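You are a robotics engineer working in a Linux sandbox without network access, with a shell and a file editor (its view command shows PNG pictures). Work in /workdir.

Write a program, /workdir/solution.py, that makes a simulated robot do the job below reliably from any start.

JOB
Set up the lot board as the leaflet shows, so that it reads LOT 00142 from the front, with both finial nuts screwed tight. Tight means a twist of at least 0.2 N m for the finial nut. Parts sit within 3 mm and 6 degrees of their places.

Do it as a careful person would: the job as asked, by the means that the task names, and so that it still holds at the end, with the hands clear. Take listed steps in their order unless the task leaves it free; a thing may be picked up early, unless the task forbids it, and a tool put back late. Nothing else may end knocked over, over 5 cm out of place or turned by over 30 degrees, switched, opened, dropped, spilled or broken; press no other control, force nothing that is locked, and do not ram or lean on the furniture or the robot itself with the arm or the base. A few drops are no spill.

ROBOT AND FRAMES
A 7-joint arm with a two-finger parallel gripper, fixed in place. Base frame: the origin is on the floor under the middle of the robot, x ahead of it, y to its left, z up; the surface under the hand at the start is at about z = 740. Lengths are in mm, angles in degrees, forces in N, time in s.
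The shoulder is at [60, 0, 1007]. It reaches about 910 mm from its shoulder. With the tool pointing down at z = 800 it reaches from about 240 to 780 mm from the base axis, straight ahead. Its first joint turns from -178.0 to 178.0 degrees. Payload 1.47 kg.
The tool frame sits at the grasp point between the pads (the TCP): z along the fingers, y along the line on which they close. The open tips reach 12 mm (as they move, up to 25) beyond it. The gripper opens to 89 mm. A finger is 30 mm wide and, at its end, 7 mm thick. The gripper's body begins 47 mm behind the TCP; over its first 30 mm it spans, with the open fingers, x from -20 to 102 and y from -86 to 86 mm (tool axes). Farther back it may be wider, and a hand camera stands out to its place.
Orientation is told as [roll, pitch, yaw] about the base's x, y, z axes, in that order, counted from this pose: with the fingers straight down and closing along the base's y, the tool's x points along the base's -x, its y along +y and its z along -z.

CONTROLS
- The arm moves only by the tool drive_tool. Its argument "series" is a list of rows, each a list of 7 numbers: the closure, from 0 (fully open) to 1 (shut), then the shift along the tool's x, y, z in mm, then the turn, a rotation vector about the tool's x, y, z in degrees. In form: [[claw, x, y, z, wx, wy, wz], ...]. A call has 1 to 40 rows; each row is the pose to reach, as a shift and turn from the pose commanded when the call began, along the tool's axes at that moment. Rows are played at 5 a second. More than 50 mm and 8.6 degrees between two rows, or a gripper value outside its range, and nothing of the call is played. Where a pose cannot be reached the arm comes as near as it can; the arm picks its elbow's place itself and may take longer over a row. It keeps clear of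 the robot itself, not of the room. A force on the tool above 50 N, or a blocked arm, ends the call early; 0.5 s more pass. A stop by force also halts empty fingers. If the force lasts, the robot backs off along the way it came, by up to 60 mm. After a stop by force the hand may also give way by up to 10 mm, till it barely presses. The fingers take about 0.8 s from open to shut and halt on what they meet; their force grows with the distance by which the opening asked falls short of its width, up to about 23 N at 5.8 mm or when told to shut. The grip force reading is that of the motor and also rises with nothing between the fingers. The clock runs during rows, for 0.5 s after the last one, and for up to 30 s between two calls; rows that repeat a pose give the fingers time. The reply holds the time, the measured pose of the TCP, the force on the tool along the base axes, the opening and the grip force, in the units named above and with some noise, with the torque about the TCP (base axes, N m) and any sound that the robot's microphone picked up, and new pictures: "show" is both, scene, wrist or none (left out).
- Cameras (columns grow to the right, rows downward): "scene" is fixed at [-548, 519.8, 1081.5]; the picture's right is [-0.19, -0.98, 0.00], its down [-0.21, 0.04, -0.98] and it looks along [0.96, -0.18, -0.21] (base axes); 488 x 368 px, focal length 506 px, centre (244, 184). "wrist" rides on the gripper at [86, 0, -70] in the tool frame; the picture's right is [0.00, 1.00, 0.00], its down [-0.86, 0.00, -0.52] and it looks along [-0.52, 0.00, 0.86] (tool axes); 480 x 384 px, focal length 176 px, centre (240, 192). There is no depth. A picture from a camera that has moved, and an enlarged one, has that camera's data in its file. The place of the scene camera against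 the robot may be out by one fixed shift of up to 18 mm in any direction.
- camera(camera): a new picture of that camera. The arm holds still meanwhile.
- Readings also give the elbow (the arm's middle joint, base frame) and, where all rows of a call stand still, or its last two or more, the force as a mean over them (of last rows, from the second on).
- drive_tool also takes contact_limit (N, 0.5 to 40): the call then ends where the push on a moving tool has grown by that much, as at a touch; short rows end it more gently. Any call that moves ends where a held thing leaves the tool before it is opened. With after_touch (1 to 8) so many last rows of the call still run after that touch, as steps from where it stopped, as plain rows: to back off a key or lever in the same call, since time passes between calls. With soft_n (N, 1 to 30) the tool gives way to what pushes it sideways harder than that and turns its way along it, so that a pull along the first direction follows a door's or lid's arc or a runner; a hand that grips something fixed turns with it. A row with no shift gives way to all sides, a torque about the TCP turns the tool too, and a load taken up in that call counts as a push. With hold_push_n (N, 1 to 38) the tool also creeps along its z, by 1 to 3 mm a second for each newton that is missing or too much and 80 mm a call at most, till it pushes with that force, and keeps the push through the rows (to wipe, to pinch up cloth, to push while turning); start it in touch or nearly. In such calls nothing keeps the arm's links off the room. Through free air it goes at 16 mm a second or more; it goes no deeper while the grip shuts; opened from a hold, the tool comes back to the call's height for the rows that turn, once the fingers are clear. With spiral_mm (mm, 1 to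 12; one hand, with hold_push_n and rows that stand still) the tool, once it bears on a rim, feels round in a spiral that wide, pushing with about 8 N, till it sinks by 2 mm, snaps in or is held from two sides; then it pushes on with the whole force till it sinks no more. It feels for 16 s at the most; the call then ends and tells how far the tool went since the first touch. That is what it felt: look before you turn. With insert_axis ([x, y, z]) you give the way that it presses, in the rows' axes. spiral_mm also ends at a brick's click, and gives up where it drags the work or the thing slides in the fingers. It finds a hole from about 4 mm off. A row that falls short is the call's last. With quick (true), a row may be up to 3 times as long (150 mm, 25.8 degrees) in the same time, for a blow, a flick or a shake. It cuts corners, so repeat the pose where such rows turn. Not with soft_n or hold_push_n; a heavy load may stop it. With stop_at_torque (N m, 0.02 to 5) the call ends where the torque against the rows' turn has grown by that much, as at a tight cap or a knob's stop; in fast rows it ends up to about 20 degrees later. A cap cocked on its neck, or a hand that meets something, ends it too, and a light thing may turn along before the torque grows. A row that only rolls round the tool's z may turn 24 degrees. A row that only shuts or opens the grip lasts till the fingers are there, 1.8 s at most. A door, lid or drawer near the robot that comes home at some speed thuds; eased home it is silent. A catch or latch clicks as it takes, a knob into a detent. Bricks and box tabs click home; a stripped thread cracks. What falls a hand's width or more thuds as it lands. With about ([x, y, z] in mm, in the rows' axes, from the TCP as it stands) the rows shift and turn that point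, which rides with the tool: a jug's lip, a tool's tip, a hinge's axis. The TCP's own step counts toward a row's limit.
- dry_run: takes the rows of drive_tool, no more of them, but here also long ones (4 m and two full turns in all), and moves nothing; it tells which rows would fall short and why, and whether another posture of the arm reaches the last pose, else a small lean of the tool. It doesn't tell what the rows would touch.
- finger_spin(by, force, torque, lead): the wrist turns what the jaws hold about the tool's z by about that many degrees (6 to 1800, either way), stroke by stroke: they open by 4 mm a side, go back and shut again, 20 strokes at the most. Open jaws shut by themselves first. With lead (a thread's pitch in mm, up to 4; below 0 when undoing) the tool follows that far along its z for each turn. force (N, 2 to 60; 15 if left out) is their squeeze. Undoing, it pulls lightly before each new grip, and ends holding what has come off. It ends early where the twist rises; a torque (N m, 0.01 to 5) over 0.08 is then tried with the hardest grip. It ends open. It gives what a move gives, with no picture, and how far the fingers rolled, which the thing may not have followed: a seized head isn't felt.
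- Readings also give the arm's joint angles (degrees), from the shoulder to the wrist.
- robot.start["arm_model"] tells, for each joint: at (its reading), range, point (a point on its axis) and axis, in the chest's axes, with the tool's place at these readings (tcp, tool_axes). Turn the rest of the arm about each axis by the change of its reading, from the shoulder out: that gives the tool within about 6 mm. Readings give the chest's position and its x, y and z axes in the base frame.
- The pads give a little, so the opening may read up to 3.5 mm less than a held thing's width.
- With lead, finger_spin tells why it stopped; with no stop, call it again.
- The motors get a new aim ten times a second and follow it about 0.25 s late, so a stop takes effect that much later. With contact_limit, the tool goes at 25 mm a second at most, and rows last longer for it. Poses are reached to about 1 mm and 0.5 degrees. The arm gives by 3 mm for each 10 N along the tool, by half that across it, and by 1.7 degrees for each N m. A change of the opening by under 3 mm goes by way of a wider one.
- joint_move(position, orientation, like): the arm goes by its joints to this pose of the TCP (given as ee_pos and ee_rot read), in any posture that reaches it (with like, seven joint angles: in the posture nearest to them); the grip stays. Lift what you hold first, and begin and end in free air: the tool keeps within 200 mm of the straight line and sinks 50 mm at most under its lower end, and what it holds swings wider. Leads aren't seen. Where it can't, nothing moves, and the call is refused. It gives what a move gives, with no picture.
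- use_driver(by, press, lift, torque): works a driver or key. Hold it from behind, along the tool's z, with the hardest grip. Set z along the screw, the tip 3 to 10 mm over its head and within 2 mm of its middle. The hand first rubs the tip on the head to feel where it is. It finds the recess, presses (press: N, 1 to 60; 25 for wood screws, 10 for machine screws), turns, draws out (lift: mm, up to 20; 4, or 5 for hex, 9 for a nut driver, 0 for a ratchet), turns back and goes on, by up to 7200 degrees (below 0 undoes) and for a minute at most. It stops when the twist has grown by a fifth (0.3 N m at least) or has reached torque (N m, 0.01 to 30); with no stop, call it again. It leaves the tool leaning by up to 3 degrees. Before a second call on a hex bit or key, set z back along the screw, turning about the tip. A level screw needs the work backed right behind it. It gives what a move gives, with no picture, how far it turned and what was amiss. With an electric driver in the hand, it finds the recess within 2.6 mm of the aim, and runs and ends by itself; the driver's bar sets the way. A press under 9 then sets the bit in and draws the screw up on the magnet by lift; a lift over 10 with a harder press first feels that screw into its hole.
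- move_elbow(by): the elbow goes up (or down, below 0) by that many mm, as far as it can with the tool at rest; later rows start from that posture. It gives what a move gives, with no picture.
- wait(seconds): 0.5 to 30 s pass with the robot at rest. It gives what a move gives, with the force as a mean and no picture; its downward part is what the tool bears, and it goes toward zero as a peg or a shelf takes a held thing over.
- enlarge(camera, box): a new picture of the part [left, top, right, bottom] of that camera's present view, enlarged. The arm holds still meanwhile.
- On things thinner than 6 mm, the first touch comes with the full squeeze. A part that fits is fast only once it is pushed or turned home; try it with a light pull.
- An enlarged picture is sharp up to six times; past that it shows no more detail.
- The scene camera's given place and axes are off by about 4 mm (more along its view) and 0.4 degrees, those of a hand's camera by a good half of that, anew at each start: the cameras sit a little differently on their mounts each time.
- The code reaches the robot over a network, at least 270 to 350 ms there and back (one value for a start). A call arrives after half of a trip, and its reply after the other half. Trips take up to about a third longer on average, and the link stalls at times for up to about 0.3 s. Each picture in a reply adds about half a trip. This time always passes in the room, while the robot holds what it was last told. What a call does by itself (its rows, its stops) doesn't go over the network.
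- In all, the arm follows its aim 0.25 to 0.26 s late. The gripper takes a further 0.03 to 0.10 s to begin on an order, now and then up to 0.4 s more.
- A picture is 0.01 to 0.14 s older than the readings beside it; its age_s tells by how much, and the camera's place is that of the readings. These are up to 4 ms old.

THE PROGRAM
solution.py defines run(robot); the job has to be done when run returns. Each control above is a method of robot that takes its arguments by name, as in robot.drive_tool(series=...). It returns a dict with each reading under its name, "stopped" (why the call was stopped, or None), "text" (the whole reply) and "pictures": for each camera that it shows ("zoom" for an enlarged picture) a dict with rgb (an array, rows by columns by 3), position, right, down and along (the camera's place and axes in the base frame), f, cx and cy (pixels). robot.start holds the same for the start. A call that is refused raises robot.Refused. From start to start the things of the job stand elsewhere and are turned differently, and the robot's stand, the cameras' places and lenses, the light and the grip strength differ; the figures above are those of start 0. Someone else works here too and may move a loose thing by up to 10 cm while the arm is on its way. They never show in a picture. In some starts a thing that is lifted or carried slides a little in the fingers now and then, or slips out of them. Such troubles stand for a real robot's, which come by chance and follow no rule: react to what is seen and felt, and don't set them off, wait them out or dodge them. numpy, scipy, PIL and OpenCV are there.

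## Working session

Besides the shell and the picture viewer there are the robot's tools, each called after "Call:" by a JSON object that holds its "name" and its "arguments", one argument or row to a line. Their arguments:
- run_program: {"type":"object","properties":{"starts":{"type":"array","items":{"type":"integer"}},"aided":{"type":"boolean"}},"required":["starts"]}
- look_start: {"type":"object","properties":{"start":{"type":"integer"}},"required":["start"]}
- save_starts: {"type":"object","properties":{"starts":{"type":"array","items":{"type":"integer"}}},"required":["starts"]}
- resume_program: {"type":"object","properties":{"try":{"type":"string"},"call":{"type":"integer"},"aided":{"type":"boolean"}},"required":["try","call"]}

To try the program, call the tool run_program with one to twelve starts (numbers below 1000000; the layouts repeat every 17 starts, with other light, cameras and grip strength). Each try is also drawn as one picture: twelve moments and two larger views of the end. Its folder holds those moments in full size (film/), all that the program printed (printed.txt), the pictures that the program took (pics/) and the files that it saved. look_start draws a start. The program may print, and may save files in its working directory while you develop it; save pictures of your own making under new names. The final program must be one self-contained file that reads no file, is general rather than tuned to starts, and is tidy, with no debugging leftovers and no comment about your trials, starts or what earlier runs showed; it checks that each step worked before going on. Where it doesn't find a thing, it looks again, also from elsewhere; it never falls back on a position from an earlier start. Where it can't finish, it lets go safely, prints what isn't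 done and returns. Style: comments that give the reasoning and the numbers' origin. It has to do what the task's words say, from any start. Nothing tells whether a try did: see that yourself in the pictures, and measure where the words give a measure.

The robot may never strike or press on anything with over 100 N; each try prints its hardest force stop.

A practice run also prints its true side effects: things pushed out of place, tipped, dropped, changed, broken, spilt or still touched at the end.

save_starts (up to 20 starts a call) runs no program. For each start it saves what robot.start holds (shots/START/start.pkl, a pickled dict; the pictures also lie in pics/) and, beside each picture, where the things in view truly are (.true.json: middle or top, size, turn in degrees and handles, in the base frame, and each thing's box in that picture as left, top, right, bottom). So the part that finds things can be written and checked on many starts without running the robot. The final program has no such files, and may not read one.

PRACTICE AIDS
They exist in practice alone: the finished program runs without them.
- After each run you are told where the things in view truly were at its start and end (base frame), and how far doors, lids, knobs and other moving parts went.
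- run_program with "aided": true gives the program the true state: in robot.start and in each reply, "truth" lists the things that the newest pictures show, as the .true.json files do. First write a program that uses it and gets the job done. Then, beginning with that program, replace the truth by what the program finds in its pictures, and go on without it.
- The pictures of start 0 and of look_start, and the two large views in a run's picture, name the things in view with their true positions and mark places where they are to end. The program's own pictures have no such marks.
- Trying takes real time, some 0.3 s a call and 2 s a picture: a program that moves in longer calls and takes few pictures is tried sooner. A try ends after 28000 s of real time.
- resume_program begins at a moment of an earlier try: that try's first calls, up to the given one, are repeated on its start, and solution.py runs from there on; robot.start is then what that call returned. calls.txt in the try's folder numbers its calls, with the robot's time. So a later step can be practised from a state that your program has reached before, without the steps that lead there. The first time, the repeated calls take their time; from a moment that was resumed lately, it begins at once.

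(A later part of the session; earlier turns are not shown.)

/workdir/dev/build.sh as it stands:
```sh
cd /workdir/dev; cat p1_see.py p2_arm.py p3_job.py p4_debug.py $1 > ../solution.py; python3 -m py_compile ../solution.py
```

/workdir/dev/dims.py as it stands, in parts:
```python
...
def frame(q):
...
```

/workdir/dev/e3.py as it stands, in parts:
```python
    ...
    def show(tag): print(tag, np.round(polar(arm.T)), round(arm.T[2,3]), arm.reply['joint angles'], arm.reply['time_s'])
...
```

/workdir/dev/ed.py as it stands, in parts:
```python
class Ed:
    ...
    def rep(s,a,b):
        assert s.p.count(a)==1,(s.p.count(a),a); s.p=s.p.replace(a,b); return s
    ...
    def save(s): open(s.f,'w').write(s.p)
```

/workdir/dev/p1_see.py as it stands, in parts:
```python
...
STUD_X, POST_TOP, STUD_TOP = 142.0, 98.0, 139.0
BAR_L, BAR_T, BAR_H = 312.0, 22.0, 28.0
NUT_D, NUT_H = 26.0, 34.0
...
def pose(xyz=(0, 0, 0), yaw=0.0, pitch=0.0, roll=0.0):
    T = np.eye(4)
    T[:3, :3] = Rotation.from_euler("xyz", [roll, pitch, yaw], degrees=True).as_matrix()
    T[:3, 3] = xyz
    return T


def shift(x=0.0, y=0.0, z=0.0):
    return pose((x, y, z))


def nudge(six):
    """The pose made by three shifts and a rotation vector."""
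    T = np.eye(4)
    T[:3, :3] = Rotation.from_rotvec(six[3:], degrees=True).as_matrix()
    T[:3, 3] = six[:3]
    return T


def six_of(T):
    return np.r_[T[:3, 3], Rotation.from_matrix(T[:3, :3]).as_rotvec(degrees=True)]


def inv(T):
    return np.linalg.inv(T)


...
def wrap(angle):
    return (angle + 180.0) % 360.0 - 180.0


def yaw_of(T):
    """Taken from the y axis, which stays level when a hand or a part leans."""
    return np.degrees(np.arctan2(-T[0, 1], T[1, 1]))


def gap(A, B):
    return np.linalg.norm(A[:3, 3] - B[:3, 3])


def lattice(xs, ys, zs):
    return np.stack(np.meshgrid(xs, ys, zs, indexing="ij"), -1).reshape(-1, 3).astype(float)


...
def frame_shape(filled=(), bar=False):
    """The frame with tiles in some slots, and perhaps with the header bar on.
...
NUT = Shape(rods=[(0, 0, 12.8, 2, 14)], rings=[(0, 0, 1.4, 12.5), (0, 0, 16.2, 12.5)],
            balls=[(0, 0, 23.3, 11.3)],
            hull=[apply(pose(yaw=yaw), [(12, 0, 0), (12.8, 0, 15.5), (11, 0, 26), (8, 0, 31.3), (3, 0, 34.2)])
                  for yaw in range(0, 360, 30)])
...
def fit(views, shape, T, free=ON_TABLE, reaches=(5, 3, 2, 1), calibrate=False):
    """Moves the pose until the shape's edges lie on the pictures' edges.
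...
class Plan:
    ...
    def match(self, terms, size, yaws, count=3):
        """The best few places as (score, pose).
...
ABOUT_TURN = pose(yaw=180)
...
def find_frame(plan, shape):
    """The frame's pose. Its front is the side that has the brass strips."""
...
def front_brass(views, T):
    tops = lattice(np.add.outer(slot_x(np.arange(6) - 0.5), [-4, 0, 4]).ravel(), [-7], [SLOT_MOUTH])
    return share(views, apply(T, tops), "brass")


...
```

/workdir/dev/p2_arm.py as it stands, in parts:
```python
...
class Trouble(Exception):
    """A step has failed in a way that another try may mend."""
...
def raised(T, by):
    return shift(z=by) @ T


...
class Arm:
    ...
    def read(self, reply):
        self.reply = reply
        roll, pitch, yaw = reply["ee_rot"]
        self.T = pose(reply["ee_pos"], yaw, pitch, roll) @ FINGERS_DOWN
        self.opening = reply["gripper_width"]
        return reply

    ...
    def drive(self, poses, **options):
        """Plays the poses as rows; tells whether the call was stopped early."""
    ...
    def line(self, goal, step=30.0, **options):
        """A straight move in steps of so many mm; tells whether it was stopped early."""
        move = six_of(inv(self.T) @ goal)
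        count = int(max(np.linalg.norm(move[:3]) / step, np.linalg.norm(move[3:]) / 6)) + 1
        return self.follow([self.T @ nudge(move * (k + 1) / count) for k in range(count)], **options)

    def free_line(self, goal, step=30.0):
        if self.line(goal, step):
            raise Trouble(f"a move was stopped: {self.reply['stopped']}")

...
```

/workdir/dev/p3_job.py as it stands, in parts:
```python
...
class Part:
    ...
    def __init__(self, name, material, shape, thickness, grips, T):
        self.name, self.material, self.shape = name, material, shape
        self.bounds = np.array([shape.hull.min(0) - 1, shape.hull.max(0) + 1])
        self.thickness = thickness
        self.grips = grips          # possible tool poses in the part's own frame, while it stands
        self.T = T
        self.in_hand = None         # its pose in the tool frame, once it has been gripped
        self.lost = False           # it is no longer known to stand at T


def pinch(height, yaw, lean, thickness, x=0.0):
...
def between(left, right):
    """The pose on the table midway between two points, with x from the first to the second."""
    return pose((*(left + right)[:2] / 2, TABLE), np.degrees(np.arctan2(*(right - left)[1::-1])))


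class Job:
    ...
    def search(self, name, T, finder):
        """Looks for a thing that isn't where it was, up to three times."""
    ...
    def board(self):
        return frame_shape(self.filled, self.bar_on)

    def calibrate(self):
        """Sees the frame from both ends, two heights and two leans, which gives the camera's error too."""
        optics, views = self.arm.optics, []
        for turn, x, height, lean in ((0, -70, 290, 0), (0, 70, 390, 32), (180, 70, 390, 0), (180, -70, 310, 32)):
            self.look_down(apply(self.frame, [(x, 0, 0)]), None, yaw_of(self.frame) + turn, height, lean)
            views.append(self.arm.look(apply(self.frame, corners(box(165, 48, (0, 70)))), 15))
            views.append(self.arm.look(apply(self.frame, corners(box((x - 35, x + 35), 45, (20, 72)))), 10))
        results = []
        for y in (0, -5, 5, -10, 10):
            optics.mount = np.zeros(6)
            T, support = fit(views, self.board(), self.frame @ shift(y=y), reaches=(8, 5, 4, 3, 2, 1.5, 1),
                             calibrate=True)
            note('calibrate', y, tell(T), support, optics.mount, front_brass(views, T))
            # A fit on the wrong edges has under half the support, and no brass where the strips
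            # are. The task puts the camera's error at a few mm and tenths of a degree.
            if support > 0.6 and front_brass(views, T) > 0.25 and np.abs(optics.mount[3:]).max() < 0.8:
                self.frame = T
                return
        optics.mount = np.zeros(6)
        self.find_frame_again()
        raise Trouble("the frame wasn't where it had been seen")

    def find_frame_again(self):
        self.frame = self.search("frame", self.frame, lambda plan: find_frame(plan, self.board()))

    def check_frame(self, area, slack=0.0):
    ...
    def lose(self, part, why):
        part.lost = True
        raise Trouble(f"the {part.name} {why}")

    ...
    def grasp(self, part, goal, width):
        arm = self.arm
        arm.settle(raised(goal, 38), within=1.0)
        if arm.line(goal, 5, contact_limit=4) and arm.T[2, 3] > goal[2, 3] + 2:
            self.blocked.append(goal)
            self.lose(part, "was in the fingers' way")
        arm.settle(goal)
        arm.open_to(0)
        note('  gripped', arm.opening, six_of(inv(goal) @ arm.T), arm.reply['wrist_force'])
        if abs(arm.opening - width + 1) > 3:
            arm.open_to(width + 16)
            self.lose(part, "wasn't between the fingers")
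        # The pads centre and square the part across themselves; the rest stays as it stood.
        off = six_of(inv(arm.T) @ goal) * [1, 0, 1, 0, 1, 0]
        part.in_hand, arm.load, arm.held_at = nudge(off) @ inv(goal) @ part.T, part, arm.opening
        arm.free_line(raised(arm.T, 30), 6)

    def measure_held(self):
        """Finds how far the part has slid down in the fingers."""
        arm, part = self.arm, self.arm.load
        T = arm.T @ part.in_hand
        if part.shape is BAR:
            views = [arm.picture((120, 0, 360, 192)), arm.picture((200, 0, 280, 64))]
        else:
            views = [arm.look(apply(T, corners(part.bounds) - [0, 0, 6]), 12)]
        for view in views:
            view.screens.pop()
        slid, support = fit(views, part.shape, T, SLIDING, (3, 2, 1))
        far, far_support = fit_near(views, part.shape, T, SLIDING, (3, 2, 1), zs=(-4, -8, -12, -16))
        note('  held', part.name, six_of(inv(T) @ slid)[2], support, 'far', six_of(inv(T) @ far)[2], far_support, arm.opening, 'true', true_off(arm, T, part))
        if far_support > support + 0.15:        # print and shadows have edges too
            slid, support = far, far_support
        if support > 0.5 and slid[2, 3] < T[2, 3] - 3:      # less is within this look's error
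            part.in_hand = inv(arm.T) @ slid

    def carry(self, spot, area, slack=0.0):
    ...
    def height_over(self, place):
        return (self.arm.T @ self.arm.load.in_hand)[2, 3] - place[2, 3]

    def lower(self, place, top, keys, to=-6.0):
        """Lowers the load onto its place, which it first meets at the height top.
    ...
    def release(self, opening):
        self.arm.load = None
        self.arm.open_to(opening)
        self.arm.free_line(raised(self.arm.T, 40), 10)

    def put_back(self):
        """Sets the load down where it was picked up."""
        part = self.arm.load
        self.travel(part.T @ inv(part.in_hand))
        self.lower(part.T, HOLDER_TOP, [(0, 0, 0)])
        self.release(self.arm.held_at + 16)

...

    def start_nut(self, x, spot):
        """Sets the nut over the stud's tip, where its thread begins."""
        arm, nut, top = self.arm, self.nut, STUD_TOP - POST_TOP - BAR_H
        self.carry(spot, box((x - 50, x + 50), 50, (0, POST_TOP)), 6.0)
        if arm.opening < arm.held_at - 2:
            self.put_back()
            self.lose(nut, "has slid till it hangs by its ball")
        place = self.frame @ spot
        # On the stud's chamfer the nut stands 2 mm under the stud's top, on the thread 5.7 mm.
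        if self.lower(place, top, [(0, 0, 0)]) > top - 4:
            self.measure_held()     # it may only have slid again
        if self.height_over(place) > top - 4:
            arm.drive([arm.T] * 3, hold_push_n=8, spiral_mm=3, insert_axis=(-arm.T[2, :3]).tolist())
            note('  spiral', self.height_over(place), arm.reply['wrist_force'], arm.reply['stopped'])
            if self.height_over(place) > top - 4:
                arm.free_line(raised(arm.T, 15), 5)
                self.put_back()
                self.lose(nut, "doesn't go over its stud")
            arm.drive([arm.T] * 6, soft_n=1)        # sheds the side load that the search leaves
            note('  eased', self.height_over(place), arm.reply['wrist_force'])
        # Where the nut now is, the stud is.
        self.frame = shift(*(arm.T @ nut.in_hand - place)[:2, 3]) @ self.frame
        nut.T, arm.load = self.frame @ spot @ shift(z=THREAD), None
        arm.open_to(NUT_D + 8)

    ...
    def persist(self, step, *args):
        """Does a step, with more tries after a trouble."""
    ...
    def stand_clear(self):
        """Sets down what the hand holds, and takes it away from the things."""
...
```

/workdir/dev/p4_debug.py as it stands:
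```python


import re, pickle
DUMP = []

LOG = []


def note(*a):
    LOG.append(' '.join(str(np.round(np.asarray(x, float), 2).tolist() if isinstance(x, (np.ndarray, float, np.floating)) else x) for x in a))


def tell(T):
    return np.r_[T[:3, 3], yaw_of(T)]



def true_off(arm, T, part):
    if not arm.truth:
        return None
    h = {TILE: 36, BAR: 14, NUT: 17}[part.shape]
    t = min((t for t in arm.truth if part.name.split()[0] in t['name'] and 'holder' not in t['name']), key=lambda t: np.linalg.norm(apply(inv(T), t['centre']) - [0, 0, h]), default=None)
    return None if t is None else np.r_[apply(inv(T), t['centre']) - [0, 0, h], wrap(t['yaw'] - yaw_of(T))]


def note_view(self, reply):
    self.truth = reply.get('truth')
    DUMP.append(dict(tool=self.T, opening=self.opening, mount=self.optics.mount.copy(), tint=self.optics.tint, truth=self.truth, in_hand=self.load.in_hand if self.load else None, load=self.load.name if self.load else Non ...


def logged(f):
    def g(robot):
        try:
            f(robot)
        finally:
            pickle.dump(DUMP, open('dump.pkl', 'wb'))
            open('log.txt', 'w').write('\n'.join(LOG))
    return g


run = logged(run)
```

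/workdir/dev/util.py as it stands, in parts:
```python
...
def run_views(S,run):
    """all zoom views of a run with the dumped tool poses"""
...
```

```bash
cd /workdir && python3 - <<'E'
import glob,re,ast,numpy as np
rows=[]
for d in sorted(glob.glob('runs/0[23]*')):
    try: L=open(d+'/log.txt').read().split('\n')
    except: continue
    if int(d[5:8])<25: continue
    for i,l in enumerate(L):
        m=re.match(r'\s*held finial nut (\S+) (\S+) far (\S+) (\S+) (\S+) true (.*)',l)
        if m:
            s,sup,f,fs,op=map(float,m.groups()[:5]); tr=ast.literal_eval(m.group(6))
            if fs>sup+.15: s,sup=f,fs
            low=[x for x in L[i+1:i+5] if 'lowered' in x]
            rows.append((d[5:],s,sup,op,None if tr is None else tr[2],float(low[0].split()[1]) if low else None))
e=np.array([(r[1]-r[4],r[2]) for r in rows if r[4] is not None])
print(len(e),'err mean',e[:,0].mean().round(2),'sd',e[:,0].std().round(2),'min/max',e[:,0].min().round(2),e[:,0].max().round(2),'sup min',np.sort(e[:,1])[:5])
for r in rows:
    if abs(r[1])>1.2 or (r[5] or 7.3)>8.2 or (r[5] or 7.3)<6.5: print(r)
print(np.round(sorted(r[5] for r in rows if r[5] is not None),1).tolist())
E
grep -h spiral runs/0[123]*/log.txt | cut -c1-170
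```

```text
46 err mean -0.01 sd 0.97 min/max -1.92 2.21 sup min [0.67 0.71 0.76 0.77 0.78]
('025_start62', -4.36, 0.97, 25.3, -2.7, 6.04)
('025_start66', 0.88, 0.79, 25.3, -0.2, 11.4)
('025_start69', -1.33, 0.71, 25.6, -0.59, 7.6)
('025_start69', 1.41, 0.97, 26.0, -0.1, 7.9)
('029_start72', -1.83, 0.87, 25.2, -0.6, 7.3)
('029_start72', 1.39, 0.87, 25.7, 0.2, 7.7)
('029_start73', 1.34, 0.77, 25.9, -0.1, 7.6)
('029_start75', -1.22, 0.9, 26.0, -0.0, 7.2)
('029_start77', -0.02, 0.87, 25.2, -0.2, 10.4)
('033_start79', 2.71, 0.67, 25.4, 0.5, 6.9)
('033_start82', -2.27, 0.95, 25.5, -0.4, 7.3)
('033_start83', -1.49, 0.98, 25.3, -0.2, 7.4)
('033_start84', -1.3, 0.94, 25.7, 0.09, 7.51)
('033_start85', -2.01, 1.0, 25.5, -0.6, 7.5)
('033_start86', -3.42, 1.0, 25.3, -1.5, 6.08)
('033_start89', -1.33, 0.97, 25.0, -0.1, 7.7)
('033_start89', 1.35, 0.81, 25.8, -0.1, 6.8)
('034_start100', -1.43, 0.94, 25.1, None, 7.4)
('034_start101', 1.3, 0.94, 26.1, None, 7.2)
('034_start91', 1.58, 0.88, 26.2, None, 7.6)
('034_start92', -0.13, 0.84, 25.6, None, 11.4)
('034_start94', -1.48, 1.0, 25.7, None, 7.7)
('034_start95', -1.74, 0.82, 26.0, None, 7.1)
('034_start95', 1.29, 0.93, 25.7, None, 10.3)
('034_start95', 1.35, 0.86, 25.7, None, None)
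('034_start97', 2.35, 0.76, 25.4, None, 10.5)
('034_start97', 1.92, 0.91, 25.4, None, None)
('034_start98', -3.69, 0.85, 25.5, None, 9.81)
('034_start98', -2.58, 0.93, 25.5, None, 6.51)
('034_start98', 0.09, 0.95, 25.8, None, 33.7)
('034_start98', 0.46, 0.94, 25.8, None, 0.9)
('034_start98', -3.63, 0.99, 25.2, None, 32.77)
('034_start98', 0.28, 1.0, 25.2, None, 2.87)
('034_start98', -1.59, 0.99, 24.9, None, 33.7)
('034_start98', -1.07, 0.96, 24.9, None, 2.4)
[0.9, 2.4, 2.9, 6.0, 6.1, 6.5, 6.8, 6.9, 7.1, 7.1, 7.2, 7.2, 7.2, 7.2, 7.2, 7.2, 7.3, 7.3, 7.3, 7.3, 7.3, 7.3, 7.3, 7.3, 7.4, 7.4, 7.4, 7.4, 7.4, 7.4, 7.4, 7.4, 7.4, 7.4, 7.4, 7.4, 7.4, 7.4, 7.4, 7.5, 7.5, 7.5, 7.5, 7.5, 7.5, 7.5, 7.5, 7.6, 7.6, 7.6, 7.6, 7.6, 7.6, 7.6, 7.6, 7.6, 7.6, 7.7, 7.7, 7.7, 7.7, 7.9, 7.9, 9.8, 10.3, 10.4, 10.5, 11.4, 11.4, 32.8, 33.7, 33.7]
  spiral 6.82 [0.2, 0.5, 0.2] stopped in row 3: it sank and bears again, or is held from two sides; the commanded pose is now the measured one
  spiral 7.4 [1.3, 4.3, -1.0] stopped in row 3: it sank and bears again, or is held from two sides; the commanded pose is now the measured one
  spiral 7.1 [0.0, -0.5, -0.3] stopped in row 3: it sank and bears again, or is held from two sides; the commanded pose is now the measured one
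  spiral 6.91 [0.0, 0.5, -0.6] stopped in row 3: it sank and bears again, or is held from two sides; the commanded pose is now the measured one
  spiral 7.2 [-0.5, -2.6, 2.3] stopped in row 3: it sank and bears again, or is held from two sides; the commanded pose is now the measured one
  spiral 6.4 [-0.4, -1.0, 0.4] stopped in row 3: it sank and bears again, or is held from two sides; the commanded pose is now the measured one
  spiral 7.01 [0.6, 0.3, 1.2] stopped in row 3: it sank and bears again, or is held from two sides; the commanded pose is now the measured one
  spiral 7.2 [-0.2, -1.1, -0.7] stopped in row 3: it sank and bears again, or is held from two sides; the commanded pose is now the measured one
  spiral 6.8 [-1.2, -0.1, 0.0] stopped in row 3: it sank and bears again, or is held from two sides; the commanded pose is now the measured one
  spiral 6.6 [1.8, 1.3, -1.6] stopped in row 3: it sank and bears again, or is held from two sides; the commanded pose is now the measured one
  spiral 6.61 [7.1, -9.9, 7.2] None
  spiral 9.92 [2.7, 3.7, -2.3] stopped in row 3: it sank and bears again, or is held from two sides; the commanded pose is now the measured one
  spiral 32.21 [2.3, -0.4, 7.8] None
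  spiral 30.77 [-1.6, 2.1, 6.1] None
  spiral 33.4 [-2.4, -1.5, 6.9] None
```

```bash
cd /workdir/dev && cat > t50.py <<'E'
import sys,re,ast,glob,time; sys.path.insert(0,'..')
import numpy as np, util
import importlib.util
src=open('p1_see.py').read()+open('p2_arm.py').read()+open('p3_job.py').read()+"\ndef note(*a): pass\n"
import types; S=types.ModuleType('S'); exec(src,S.__dict__)
def calib_views(run):
    V=util.run_views(S,run)
    n=[i for i,v in enumerate(V) if abs(v.tool[2,3]-1170)>6 and abs(v.tool[2,3]-1200)>6][0]
    l=[l for l in open(glob.glob(f'../runs/{run}*')[0]+'/log.txt') if l.startswith('survey')][0]
    n=int(l.split()[1]) if False else n
    f=ast.literal_eval(re.search(r'frame (\[.*?\])',l).group(1))
    return V[n:n+8],S.pose(f[:3],f[3]),V
if __name__=='__main__':
  for run in sys.argv[1:]:
    V,F,_=calib_views(run); print(run,[v.tag for v in V])
    for x,y in ((0,0),(0,-5),(0,5),(0,-10),(0,10)):
        V[0].optics.mount=np.zeros(6); t=time.time()
        T,sup=S.fit(V,S.frame_shape(),F@S.shift(x,y),reaches=(8,5,4,3,2,1.5,1),calibrate=True)
        print(x,y,T[:2,3].round(1),round(S.yaw_of(T),2),round(sup,2),V[0].optics.mount.round(2),round(S.front_brass(V,T),2),round(time.time()-t,1))
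E
python3 t50.py 034_start99; grep -h calibrate ../runs/03[34]*/log.txt ../runs/029*/log.txt | cut -c1-130
```

```text
034_start99 ['017_zoom', '018_zoom', '020_zoom', '021_zoom', '025_zoom', '026_zoom', '029_zoom', '030_zoom']
0 0 [408.7 434.9] -51.71 0.64 [-0.53 -2.22  4.96 -0.41  0.16  0.23] 0.3 0.7
0 -5 [407.6 432.1] -51.87 0.77 [-3.14  0.04  5.64 -0.27  0.12  0.39] 0.61 0.7
0 5 [415.7 438.6] -51.63 0.37 [-0.19 -2.22 -1.21 -0.36  0.4  -0.06] 0.0 0.7
0 -10 [407.4 432.4] -51.87 0.77 [-3.14 -0.19  5.56 -0.26  0.12  0.39] 0.61 0.7
0 10 [418.8 440.8] -52.73 0.29 [-2.38 -3.7  -3.27 -0.51 -0.22  1.22] 0.01 0.7
calibrate 0 [345.3, 433.2, 740.0, -61.61] 0.81 [0.35, -1.95, 2.51, -0.12, -0.05, 0.33] 0.75
calibrate 0 [370.03, 463.38, 740.0, -51.11] 0.73 [1.02, 1.52, 0.18, 0.01, 0.03, -0.3] 0.68
calibrate 0 [407.16, 354.43, 740.0, -41.56] 0.82 [0.92, -2.0, -3.82, -0.15, -0.31, 0.03] 0.68
calibrate 0 [443.58, 277.07, 740.0, 147.18] 0.77 [-0.04, 0.08, 1.28, -0.03, 0.28, 0.1] 0.87
calibrate 0 [406.68, 433.56, 740.0, -52.24] 0.76 [0.56, -2.22, 3.26, -0.31, -0.07, 0.29] 0.55
calibrate 0 [439.37, 325.81, 740.0, -35.52] 0.83 [-1.68, 0.34, 2.77, -0.11, 0.12, -0.17] 0.63
calibrate 0 [355.08, 469.06, 740.0, 132.65] 0.69 [0.13, -2.36, 4.03, -0.35, 0.41, -0.35] 0.91
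calibrate 0 [365.54, 341.92, 740.0, -50.71] 0.84 [1.12, 0.39, -2.55, 0.16, -0.06, 0.3] 0.8
calibrate 0 [386.21, 421.06, 740.0, 156.44] 0.78 [2.46, -0.46, 0.54, -0.34, -0.02, -0.05] 0.87
calibrate 0 [369.32, 277.3, 740.0, 66.32] 0.7 [2.09, -0.33, -1.29, 0.03, -0.21, -0.23] 1.0
calibrate 0 [356.29, 376.2, 740.0, -41.12] 0.79 [0.07, 0.01, -5.0, 0.21, 0.06, 0.05] 0.59
calibrate 0 [465.76, 273.32, 740.0, -45.81] 0.83 [-1.29, -2.15, 1.94, -0.35, 0.3, 0.0] 0.73
calibrate 0 [439.28, 325.7, 740.0, -35.52] 0.79 [0.11, -2.03, 1.11, -0.27, -0.04, -0.06] 0.76
calibrate 0 [354.72, 468.75, 740.0, 132.43] 0.78 [-0.93, 1.74, 0.64, 0.18, 0.06, -0.22] 0.92
calibrate 0 [417.99, 316.71, 740.0, 141.57] 0.83 [-1.4, 0.29, 2.82, 0.26, -0.02, -0.5] 0.94
calibrate 0 [428.52, -125.79, 740.0, -93.15] 0.81 [1.46, 0.97, -2.54, 0.13, 0.24, -0.27] 0.71
calibrate 0 [334.42, 441.27, 740.0, -58.65] 0.76 [0.72, -4.37, -1.45, -0.41, 0.2, 0.23] 0.74
calibrate 0 [505.48, -123.46, 740.0, -89.08] 0.83 [1.7, 0.08, 2.96, 0.24, 0.39, 0.19] 0.81
calibrate 0 [456.96, 413.99, 740.0, -40.72] 0.8 [-0.27, -0.02, 0.95, -0.13, -0.02, -0.01] 0.71
calibrate 0 [346.07, 434.95, 740.0, -61.74] 0.83 [-1.38, -2.61, 2.11, -0.07, -0.26, 0.54] 0.67
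calibrate 0 [369.72, 462.19, 740.0, -50.96] 0.81 [-1.67, -2.44, -0.34, -0.09, -0.09, 0.01] 0.81
calibrate 0 [407.06, 355.08, 740.0, -41.36] 0.73 [-2.49, -0.93, 3.1, -0.15, 0.4, -0.22] 0.81
calibrate 0 [443.74, 277.26, 740.0, 147.4] 0.85 [0.99, -1.28, 3.37, -0.08, -0.2, -0.1] 0.84
calibrate 0 [408.72, 434.93, 740.0, -51.72] 0.64 [-0.53, -2.23, 4.99, -0.41, 0.16, 0.23] 0.3
calibrate 0 [464.76, 273.05, 740.0, -45.46] 0.79 [0.94, 0.83, 0.53, 0.23, -0.11, 0.05] 0.78
calibrate 0 [419.0, 316.91, 740.0, 140.56] 0.78 [4.17, -1.34, 3.95, 0.21, -0.1, -0.04] 0.77
calibrate 0 [427.12, -126.17, 740.0, -92.9] 0.78 [0.4, -0.18, 7.11, -0.32, -0.04, -0.25] 0.96
calibrate 0 [333.02, 440.19, 740.0, -58.71] 0.8 [0.02, -0.43, 4.85, -0.09, -0.22, 0.4] 0.91
calibrate 0 [505.98, -122.93, 740.0, -89.36] 0.76 [0.63, -0.55, 1.04, 0.01, 0.06, 0.13] 0.7
calibrate 0 [457.17, 415.28, 740.0, -40.66] 0.76 [0.09, -2.6, -1.99, -0.04, -0.04, -0.04] 0.67
```

```bash
cd /workdir/dev && cat > t51.py <<'E'
from t50 import *
import os
from multiprocessing import Pool
def one(d):
    run=os.path.basename(d)
    try: V,F,_=calib_views(run)
    except Exception as e: return run+' '+str(e)
    R=[]
    for x,y in ((0,0),(0,-5),(0,5),(0,-10),(0,10),(-5,0),(5,0)):
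        V[0].optics.mount=np.zeros(6)
        T,sup=S.fit(V,S.frame_shape(),F@S.shift(x,y),reaches=(8,5,4,3,2,1.5,1),calibrate=True)
        R.append((sup,T,V[0].optics.mount.copy(),S.front_brass(V,T)))
    b=max(R,key=lambda r:r[0])
    return f"{run} best {b[0]:.2f} br {b[3]:.2f} | "+' '.join(f"{r[0]:.2f}/{S.gap(r[1],b[1]):.1f}/{np.linalg.norm((r[2]-b[2])[:3]):.1f}" for r in R)
with Pool(os.cpu_count()) as p:
    for l in p.map(one,sorted(glob.glob('../runs/029*')+glob.glob('../runs/033*')+glob.glob('../runs/034*'))): print(l)
E
nproc; OMP_NUM_THREADS=1 python3 t51.py
```

```text
2
029_start72 best 0.79 br 0.78 | 0.79/0.0/0.1 0.79/0.0/0.0 0.79/0.0/0.0 0.26/11.9/0.9 0.44/6.4/4.6 0.79/0.0/0.1 0.79/0.0/0.1
029_start73 best 0.78 br 0.77 | 0.78/0.0/0.0 0.78/0.0/0.0 0.52/6.7/6.1 0.51/5.9/6.4 0.33/10.5/13.8 0.78/0.0/0.0 0.72/0.5/1.9
029_start74 best 0.79 br 0.96 | 0.79/0.0/0.1 0.78/0.0/0.0 0.37/6.3/9.9 0.23/8.5/36.5 0.29/14.2/9.2 0.79/0.0/0.0 0.63/2.0/0.3
029_start75 best 0.81 br 0.91 | 0.81/0.0/0.0 0.80/0.0/0.0 0.43/6.2/10.4 0.80/0.0/0.1 0.28/12.9/10.0 0.61/2.2/2.3 0.81/0.0/0.0
029_start76 best 0.77 br 0.70 | 0.76/0.0/0.1 0.77/0.0/0.0 0.55/2.4/7.2 0.34/7.9/6.6 0.38/6.6/5.8 0.76/0.0/0.1 0.76/0.0/0.1
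029_start77 best 0.77 br 0.66 | 0.75/0.0/0.1 0.50/5.5/3.4 0.76/0.0/0.0 0.26/11.5/5.2 0.38/5.9/11.9 0.77/0.0/0.0 0.76/0.1/0.1
033_start78 best 0.81 br 0.75 | 0.81/0.0/0.0 0.81/0.0/0.0 0.64/3.0/3.0 0.37/6.3/8.8 0.39/7.1/10.1 0.81/0.0/0.0 0.81/0.0/0.0
033_start79 best 0.73 br 0.68 | 0.73/0.0/0.0 0.73/0.0/0.0 0.61/2.8/2.5 0.44/3.9/4.9 0.33/10.5/13.7 0.73/0.0/0.0 0.73/0.0/0.0
033_start80 best 0.81 br 0.68 | 0.81/0.0/0.0 0.57/3.0/3.0 0.81/0.0/0.0 0.27/11.8/2.9 0.48/5.2/8.9 0.81/0.0/0.0 0.81/0.0/0.0
033_start81 best 0.77 br 0.87 | 0.77/0.0/0.0 0.77/0.0/0.0 0.77/0.0/0.0 0.32/8.6/4.9 0.38/5.5/9.9 0.77/0.0/0.0 0.77/0.0/0.0
033_start82 best 0.77 br 0.54 | 0.76/0.4/0.5 0.77/0.0/0.0 0.44/6.0/5.3 0.65/1.4/1.8 0.29/14.0/4.8 0.76/0.4/0.4 0.77/0.4/0.4
033_start83 best 0.83 br 0.63 | 0.83/0.0/0.0 0.83/0.0/0.0 0.65/2.8/2.5 0.57/3.3/3.4 0.32/12.1/13.5 0.83/0.0/0.0 0.83/0.0/0.0
033_start84 best 0.69 br 0.91 | 0.69/0.0/0.0 0.52/3.4/4.1 0.69/0.0/0.0 0.20/11.9/12.8 0.51/3.9/3.6 0.68/0.0/0.0 0.55/1.5/0.5
033_start85 best 0.84 br 0.80 | 0.84/0.0/0.0 0.61/2.6/2.2 0.84/0.0/0.1 0.31/9.5/0.9 0.43/5.9/5.9 0.84/0.0/0.1 0.84/0.0/0.0
033_start86 best 0.79 br 0.87 | 0.78/0.0/0.0 0.56/3.3/3.6 0.78/0.0/0.2 0.32/9.4/2.5 0.42/5.7/1.8 0.78/0.0/0.0 0.79/0.0/0.0
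033_start87 best 0.70 br 1.00 | 0.69/0.0/0.0 0.70/0.0/0.0 0.69/0.0/0.1 0.41/6.0/1.8 0.38/6.2/7.3 0.70/0.0/0.1 0.69/0.0/0.0
033_start88 best 0.79 br 0.59 | 0.79/0.0/0.0 0.41/4.3/7.9 0.79/0.0/0.0 0.27/12.2/2.3 0.79/0.0/0.1 0.79/0.0/0.0 0.79/0.0/0.0
033_start89 best 0.83 br 0.73 | 0.83/0.0/0.0 0.82/0.0/0.0 0.57/5.1/2.1 0.45/6.2/1.5 0.29/12.8/7.9 0.83/0.0/0.0 0.83/0.0/0.0
034_start100 best 0.80 br 0.76 | 0.79/0.0/0.1 0.79/0.0/0.1 0.80/0.0/0.0 0.46/6.1/2.5 0.33/8.8/5.7 0.78/0.1/0.1 0.80/0.0/0.0
034_start101 best 0.78 br 0.92 | 0.77/0.0/0.1 0.76/0.0/0.2 0.78/0.0/0.0 0.29/9.8/5.3 0.46/5.1/10.1 0.78/0.0/0.0 0.78/0.0/0.0
034_start90 best 0.83 br 0.94 | 0.83/0.0/0.0 0.83/0.0/0.0 0.63/3.0/2.7 0.44/6.8/2.4 0.36/10.2/5.7 0.83/0.0/0.0 0.83/0.0/0.0
034_start91 best 0.81 br 0.71 | 0.81/0.0/0.0 0.81/0.0/0.0 0.62/2.9/3.9 0.47/6.1/1.3 0.36/9.8/7.1 0.81/0.0/0.2 0.81/0.0/0.0
034_start92 best 0.76 br 0.74 | 0.76/0.0/0.0 0.60/2.6/2.4 0.62/3.1/5.4 0.34/9.0/5.5 0.41/5.8/12.4 0.60/5.6/7.2 0.75/0.0/0.0
034_start93 best 0.83 br 0.81 | 0.83/0.0/0.0 0.57/2.8/2.3 0.61/3.1/4.1 0.54/6.6/5.9 0.35/9.6/7.3 0.43/6.0/0.4 0.83/0.0/0.0
034_start94 best 0.81 br 0.71 | 0.81/0.0/0.0 0.80/0.0/0.0 0.60/4.8/1.9 0.42/5.1/1.5 0.26/12.8/8.0 0.81/0.0/0.0 0.80/0.0/0.0
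034_start95 best 0.83 br 0.67 | 0.83/0.0/0.0 0.83/0.0/0.0 0.65/2.7/2.6 0.49/4.0/3.3 0.38/9.5/10.4 0.83/0.0/0.0 0.64/2.6/1.1
034_start96 best 0.81 br 0.81 | 0.81/0.0/0.0 0.57/3.0/3.8 0.80/0.0/0.0 0.31/9.6/0.9 0.47/4.6/7.1 0.81/0.0/0.0 0.61/2.8/2.3
034_start97 best 0.74 br 0.81 | 0.74/0.0/0.0 0.73/0.0/0.1 0.58/2.7/2.8 0.42/5.4/3.4 0.32/8.8/7.2 0.74/0.0/0.0 0.74/0.0/0.0
034_start98 best 0.85 br 0.84 | 0.85/0.0/0.0 0.80/0.0/0.7 0.85/0.0/0.0 0.28/11.7/1.7 0.37/6.7/5.9 0.85/0.0/0.0 0.85/0.0/0.0
034_start99 best 0.77 br 0.61 | 0.64/3.0/3.5 0.77/0.0/0.0 0.37/10.4/7.8 0.77/0.3/0.2 0.29/14.2/9.7 0.51/4.4/5.4 0.65/2.6/2.7
```

View /workdir/runs/034_start90/film.png

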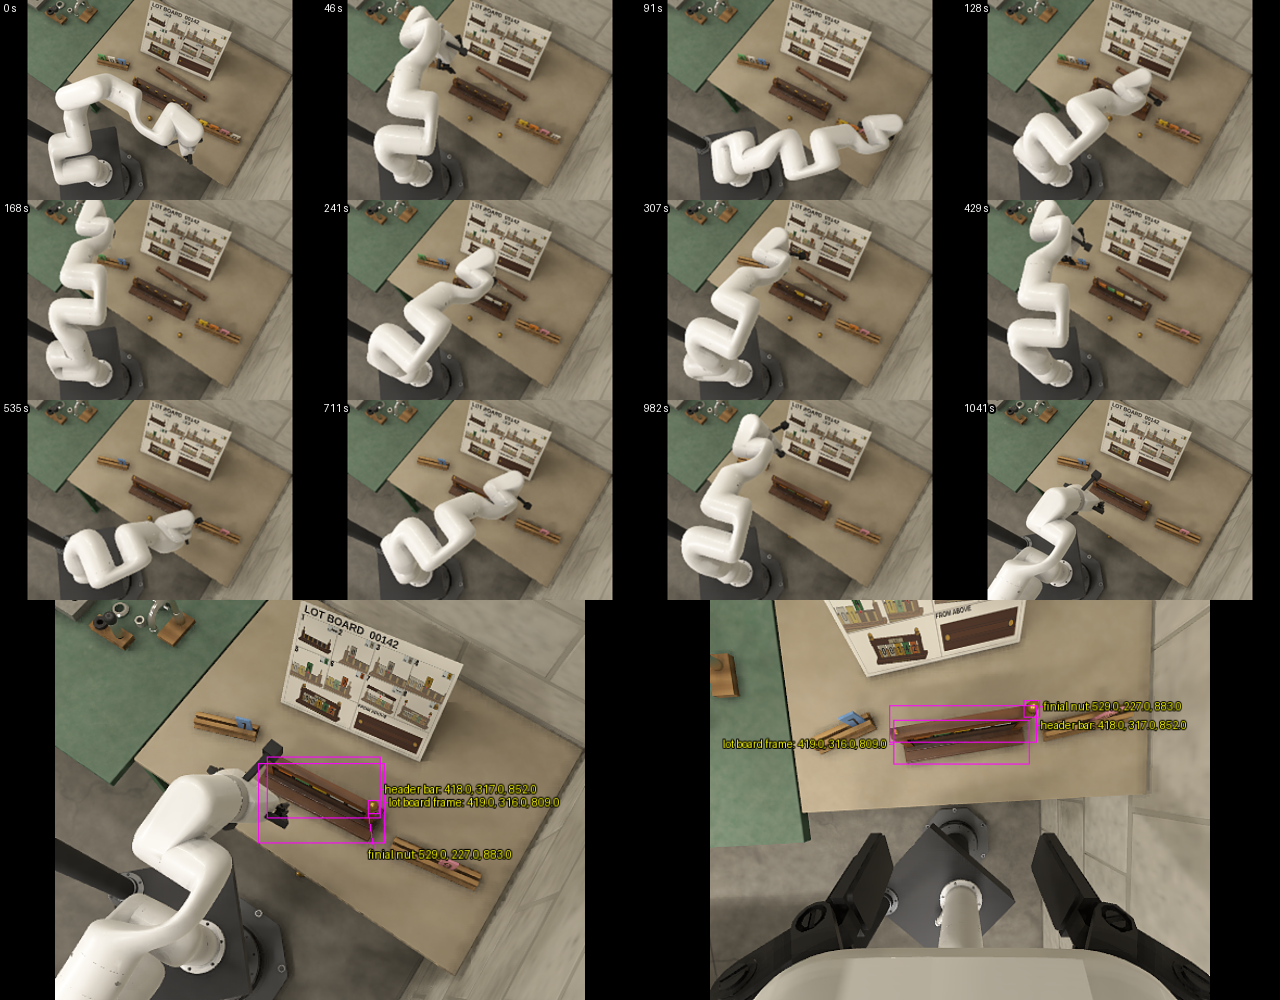

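```bash
cd /workdir && python3 - <<'E'
import glob,re,ast,numpy as np
for d in sorted(glob.glob('runs/0[23]*')):
    try: L=open(d+'/log.txt').read().split('\n')
    except: continue
    for i,l in enumerate(L):
        if re.match('TROUBLE the finial nut slipped',l):
            p=ast.literal_eval(re.search(r'\[.*?\]',l).group(0))
            e=[x for x in L[i+1:i+14] if 'examine' in x]
            if e:
                q=[ast.literal_eval(s) for s in re.findall(r'\[.*?\]',e[0])[:2]]
                print(d[5:],'from',np.round(p[:3]),'moved',round(float(np.hypot(q[0][0]-p[0],q[0][1]-p[1]))),'z',q[0][2],'up',q[1][2])
            else: print(d[5:],'from',np.round(p[:3]),'not found')
E
cat dev/e5.py; grep -h -B3 '^DROP' runs/033*/log.txt runs/029*/log.txt runs/025*/log.txt | cut -c1-170
```

```text
025_start60 from [316. 489. 966.] not found
033_start85 from [495. 148. 964.] moved 189 z 756.21 up 1.0
033_start86 from [490. 178. 962.] moved 48 z 753.08 up 0.01
034_start90 from [346. 220. 949.] not found


# practice harness: picks a part and lets go of it in mid-carry, again and again
_rng = np.random.default_rng()


def drop(self, spot):
    arm, part = self.arm, self.arm.load
    goal = self.frame @ spot @ inv(part.in_hand)
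    up = at_height(arm.T, self.safe_height(arm.T))
    arm.free_line(up)
    path = arm.swing_path(at_height(goal, self.safe_height(goal)))
    k = max(1, int(_rng.uniform(0.15, 1.0) * len(path)))
    if k > 3:
        arm.follow(path[:k - 3])
    rest = [within_reach(T) for T in path[max(0, k - 3):k + 3]]
    wide = 1 - (arm.opening + 8) / FULL_OPENING
    rows = [[float(1 if i < 2 else wide), *map(float, six_of(inv(arm.T) @ T))] for i, T in enumerate(rest)]
    arm.ask(self.robot.drive_tool, series=rows)
    arm.claw, arm.load = wide, None
    part.T, part.lost = arm.T @ part.in_hand, True
    note('FORCED', part.name, k, len(path), tell(part.T), arm.reply['time_s'])


def trial(robot):
    job = Job(robot)
    job.persist(job.survey)
    job.persist(job.calibrate)
    try:
        for n in range(ROUNDS + 1):
            if KIND == 'nut':
                x = STUD_X * (-1) ** n
                spot = pose((x, 0, POST_TOP + BAR_H), 180 * (x < 0))
                job.bar_on = True
                job.nut = job.nut or job.nuts[0]
                job.persist(job.fetch_nut, x, spot)
            elif KIND == 'bar':
                spot = shift(z=POST_TOP)
                job.persist(job.fetch_bar, spot)
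            else:
                slot = int(robot.start['ee_pos'][0]) % 5
                spot = shift(slot_x(slot), 0, SLOT_FLOOR)
                job.persist(job.fetch_tile, slot)
            note('HELD', job.arm.reply['time_s'])
            if n < ROUNDS and job.arm.load:
                drop(job, spot)
        print('all rounds done')
    except GiveUp as why:
        print('gave up in round', n, why)
    job.stand_clear()


run = logged(trial)
KIND, ROUNDS = 'tile', 3


def persist(self, step, *args):
    for _ in range(4):
        try:
            if self.arm.load and self.arm.load.lost:
                self.put_back()
            return step(*args)
        except Trouble as why:
            note('TROUBLE', why, tell(self.arm.T), self.arm.reply['time_s'])
    raise GiveUp("three times")


Job.persist = persist
  last look 0.98 [0.08, -0.55]
  gripped 25.9 [-0.0, -0.04, 0.2, 0.1, 0.4, -0.1] [-0.2, -0.4, 0.0]
STOP stopped in row 10: the held thing left the tool; the commanded pose is now the measured one [495.1, 147.7, 963.6, -84.5] 0.0 780.7
DROP 780.7 [495.1, 147.7, 963.6, -84.5]
--
  last look 0.99 [-0.09, -0.39]
  gripped 25.9 [0.0, 0.69, 0.6, 0.0, -0.1, 0.18] [0.3, 0.0, 0.4]
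STOP stopped in row 10: the held thing left the tool; the commanded pose is now the measured one [489.7, 177.7, 961.8, -133.9] 0.1 591.1
DROP 591.1 [489.7, 177.7, 961.8, -133.9]
--
  last look 0.73 [-0.18, -0.62]
  gripped 22.1 [-0.6, 0.65, 0.45, -0.35, -0.2, -0.27] [-0.2, -0.2, 0.2]
STOP stopped in row 5: the held thing left the tool; the commanded pose is now the measured one [538.3, 386.2, 949.1, -45.5] 0.2 505.3
DROP 505.3 [538.3, 386.2, 949.1, -45.5]
--
  last look 1.0 [-0.3, 0.42] [0.3, 0.42]
  gripped 25.6 [0.41, -0.19, 0.0, 0.1, -0.3, -0.1]
STOP stopped in row 27: the held thing left the tool; the commanded pose is now the measured one [315.5, 489.0, 965.7, -166.3] 0.1 639.5
DROP time_s: 639.5
```

```bash
cd /workdir/dev && cp p3_job.py p3_v3.bak && python3 - <<'E'
from ed import Ed
e=Ed('p3_job.py')
e.rep('''        results = []
        for y in (0, -5, 5, -10, 10):
            optics.mount = np.zeros(6)
            T, support = fit(views, self.board(), self.frame @ shift(y=y), reaches=(8, 5, 4, 3, 2, 1.5, 1),
                             calibrate=True)
            note('calibrate', y, tell(T), support, optics.mount, front_brass(views, T))
            # A fit on the wrong edges has under half the support, and no brass where the strips
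            # are. The task puts the camera's error at a few mm and tenths of a degree.
            if support > 0.6 and front_brass(views, T) > 0.25 and np.abs(optics.mount[3:]).max() < 0.8:
                self.frame = T
                return
        optics.mount = np.zeros(6)
        self.find_frame_again()
        raise Trouble("the frame wasn't where it had been seen")

    def find_frame_again(self):
        self.frame = self.search("frame", self.frame, lambda plan: find_frame(plan, self.board()))
''','''        fits = []
        for start in lattice([-3, 3], np.arange(-10.5, 11, 3), [0]):     # its long edges lie 3 mm apart
            optics.mount = np.zeros(6)
            fits.append((*fit(views, self.board(), self.frame @ shift(*start), reaches=(8, 5, 4, 3, 2, 1.5, 1),
                              calibrate=True), optics.mount))
        T, support, optics.mount = max(fits, key=lambda result: result[1])
        note('calibrate', 0, tell(T), support, optics.mount, front_brass(views, T), sum(f[1] > support - 0.03 for f in fits))
        # The right fit has a support of 0.7 or more, and brass where the strips are. The task
        # puts the camera's error at a few mm and tenths of a degree.
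        if support < 0.6 or front_brass(views, T) < 0.25 or np.abs(optics.mount[3:]).max() > 0.9:
            optics.mount = np.zeros(6)
            self.find_frame_again()
            raise Trouble("the frame wasn't where it had been seen")
        self.frame = T

    def find_frame_again(self):
        T = self.search("frame", self.frame, lambda plan: find_frame(plan, self.board()))
        # Tiles and bar hide the brass that tells its front, which then is the side that it was.
        turned = self.filled and abs(wrap(yaw_of(T) - yaw_of(self.frame))) > 90
        self.frame = T @ ABOUT_TURN if turned else T
''')
e.rep('''        self.lost = False           # it is no longer known to stand at T
''','''        self.lost = False           # it is no longer known to stand at T
        self.look_error = 0.0       # how much too high it shows in the present grip
''')
e.rep('''        part.in_hand, arm.load, arm.held_at = nudge(off) @ inv(goal) @ part.T, part, arm.opening
''','''        part.in_hand, arm.load, arm.held_at = nudge(off) @ inv(goal) @ part.T, part, arm.opening
        if part.shape is NUT:       # it can't have slid yet, so what shows is the look's error
            part.look_error = self.seen_height() or 0.0
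''')
e.rep('''    def measure_held(self):
        """Finds how far the part has slid down in the fingers."""
''','''    def seen_height(self):
        """How far over its known place in the fingers the load shows; None if it doesn't show."""
''')
e.rep('''        if support > 0.5 and slid[2, 3] < T[2, 3] - 3:      # less is within this look's error
            part.in_hand = inv(arm.T) @ slid
''','''        return (inv(T) @ slid)[2, 3] if support > 0.5 else None

    def measure_held(self):
        """Allows for the load's sliding down in the fingers."""
        part, seen = self.arm.load, self.seen_height()
        # A look is off by up to 2.5 mm, but repeats to 0.5 mm within one grip.
        if seen is not None and seen - part.look_error < (-1 if part.shape is NUT else -3):
            part.in_hand = part.in_hand @ shift(z=seen - part.look_error)
''')
e.between('''        place = self.frame @ spot
        # On the stud's chamfer''','''        # Where the nut now is, the stud is.''','''        place = self.frame @ spot
        self.lower(place, top, [(0, 0, 0)])
        if not self.on_thread(place):
            arm.drive([arm.T] * 3, hold_push_n=8, spiral_mm=3, insert_axis=(-arm.T[2, :3]).tolist())
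            note('  spiral', self.height_over(place), arm.reply['wrist_force'], arm.reply['stopped'])
            arm.drive([arm.T] * 6, soft_n=1)        # sheds the side load that the search leaves
            note('  eased', self.height_over(place), arm.reply['wrist_force'])
        if not self.on_thread(place):
            # A nut that resists being lifted has caught the thread after all, and would drag the frame.
            pressed = arm.T
            if not arm.line(raised(pressed, 20), 1, contact_limit=3):
                self.put_back()
                self.lose(nut, "doesn't go over its stud")
            note('  caught', six_of(inv(pressed) @ arm.T), arm.reply['wrist_force'])
            arm.free_line(pressed, 2)
''')
e.rep('''    def start_nut(self, x, spot):
''','''    def on_thread(self, place):
        """On the thread the nut stands 5.7 mm under the stud's top, on the chamfer 2.7 at most."""
        limit = STUD_TOP - POST_TOP - BAR_H - 4
        if self.height_over(place) > limit:
            self.measure_held()     # it may only have slid again
        return self.height_over(place) <= limit

    def start_nut(self, x, spot):
''')
e.save()
E
cat ed.py; grep -n -A38 'def on_thread' p3_job.py; cd .. && sh dev/build.sh
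```

```text
class Ed:
    def __init__(s,f): s.f='/workdir/dev/'+f; s.p=open(s.f).read()
    def rep(s,a,b):
        assert s.p.count(a)==1,(s.p.count(a),a); s.p=s.p.replace(a,b); return s
    def between(s,a,b,new):
        assert s.p.count(a)==1,(s.p.count(a),a)
        i=s.p.index(a); j=s.p.index(b,i+1); s.p=s.p[:i]+new+s.p[j:]; return s
    def save(s): open(s.f,'w').write(s.p)
904:    def on_thread(self, place):
905-        """On the thread the nut stands 5.7 mm under the stud's top, on the chamfer 2.7 at most."""
906-        limit = STUD_TOP - POST_TOP - BAR_H - 4
907-        if self.height_over(place) > limit:
908-            self.measure_held()     # it may only have slid again
909-        return self.height_over(place) <= limit
910-
911-    def start_nut(self, x, spot):
912-        """Sets the nut over the stud's tip, where its thread begins."""
913-        arm, nut, top = self.arm, self.nut, STUD_TOP - POST_TOP - BAR_H
914-        self.carry(spot, box((x - 50, x + 50), 50, (0, POST_TOP)), 6.0)
915-        if arm.opening < arm.held_at - 2:
916-            self.put_back()
917-            self.lose(nut, "has slid till it hangs by its ball")
918-        place = self.frame @ spot
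919-        self.lower(place, top, [(0, 0, 0)])
920-        if not self.on_thread(place):
921-            arm.drive([arm.T] * 3, hold_push_n=8, spiral_mm=3, insert_axis=(-arm.T[2, :3]).tolist())
922-            note('  spiral', self.height_over(place), arm.reply['wrist_force'], arm.reply['stopped'])
923-            arm.drive([arm.T] * 6, soft_n=1)        # sheds the side load that the search leaves
924-            note('  eased', self.height_over(place), arm.reply['wrist_force'])
925-        if not self.on_thread(place):
926-            # A nut that resists being lifted has caught the thread after all, and would drag the frame.
927-            pressed = arm.T
928-            if not arm.line(raised(pressed, 20), 1, contact_limit=3):
929-                self.put_back()
930-                self.lose(nut, "doesn't go over its stud")
931-            note('  caught', six_of(inv(pressed) @ arm.T), arm.reply['wrist_force'])
932-            arm.free_line(pressed, 2)
933-        # Where the nut now is, the stud is.
934-        self.frame = shift(*(arm.T @ nut.in_hand - place)[:2, 3]) @ self.frame
935-        nut.T, arm.load = self.frame @ spot @ shift(z=THREAD), None
936-        arm.open_to(NUT_D + 8)
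937-
938-    def spin_nut(self, seat, height, by):
939-        """Turns the nut that stands so high over its seat; tells whether the twist rose to TWIST."""
940-        arm, turns = self.arm, by / 360
941-        # The hand follows the thread down, but must never get so low that the
942-        # fingertips rub on the bar, since that would feel like a tight nut.
```

```bash
cd /workdir/dev && cat > e6.py <<'E'


# practice harness: the nut is always judged not to be on the thread
def trial(robot):
    job = Job(robot)
    job.persist(job.survey)
    job.persist(job.calibrate)
    job.on_thread = lambda place: note('  height', job.height_over(place))
    job.bar_on = True
    for k, x in enumerate((-STUD_X, STUD_X)):
        spot = pose((x, 0, POST_TOP + BAR_H), 180 * (x < 0))
        job.nut = job.nuts[k]
        job.persist(job.fetch_nut, x, spot)
        try:
            job.start_nut(x, spot)
            job.release(NUT_D + 16)
            print('caught')
        except Trouble as why:
            print(why)
    job.stand_clear()


run = logged(trial)
E
cd .. && sh dev/build.sh e6.py
```

```text
(no output)
```

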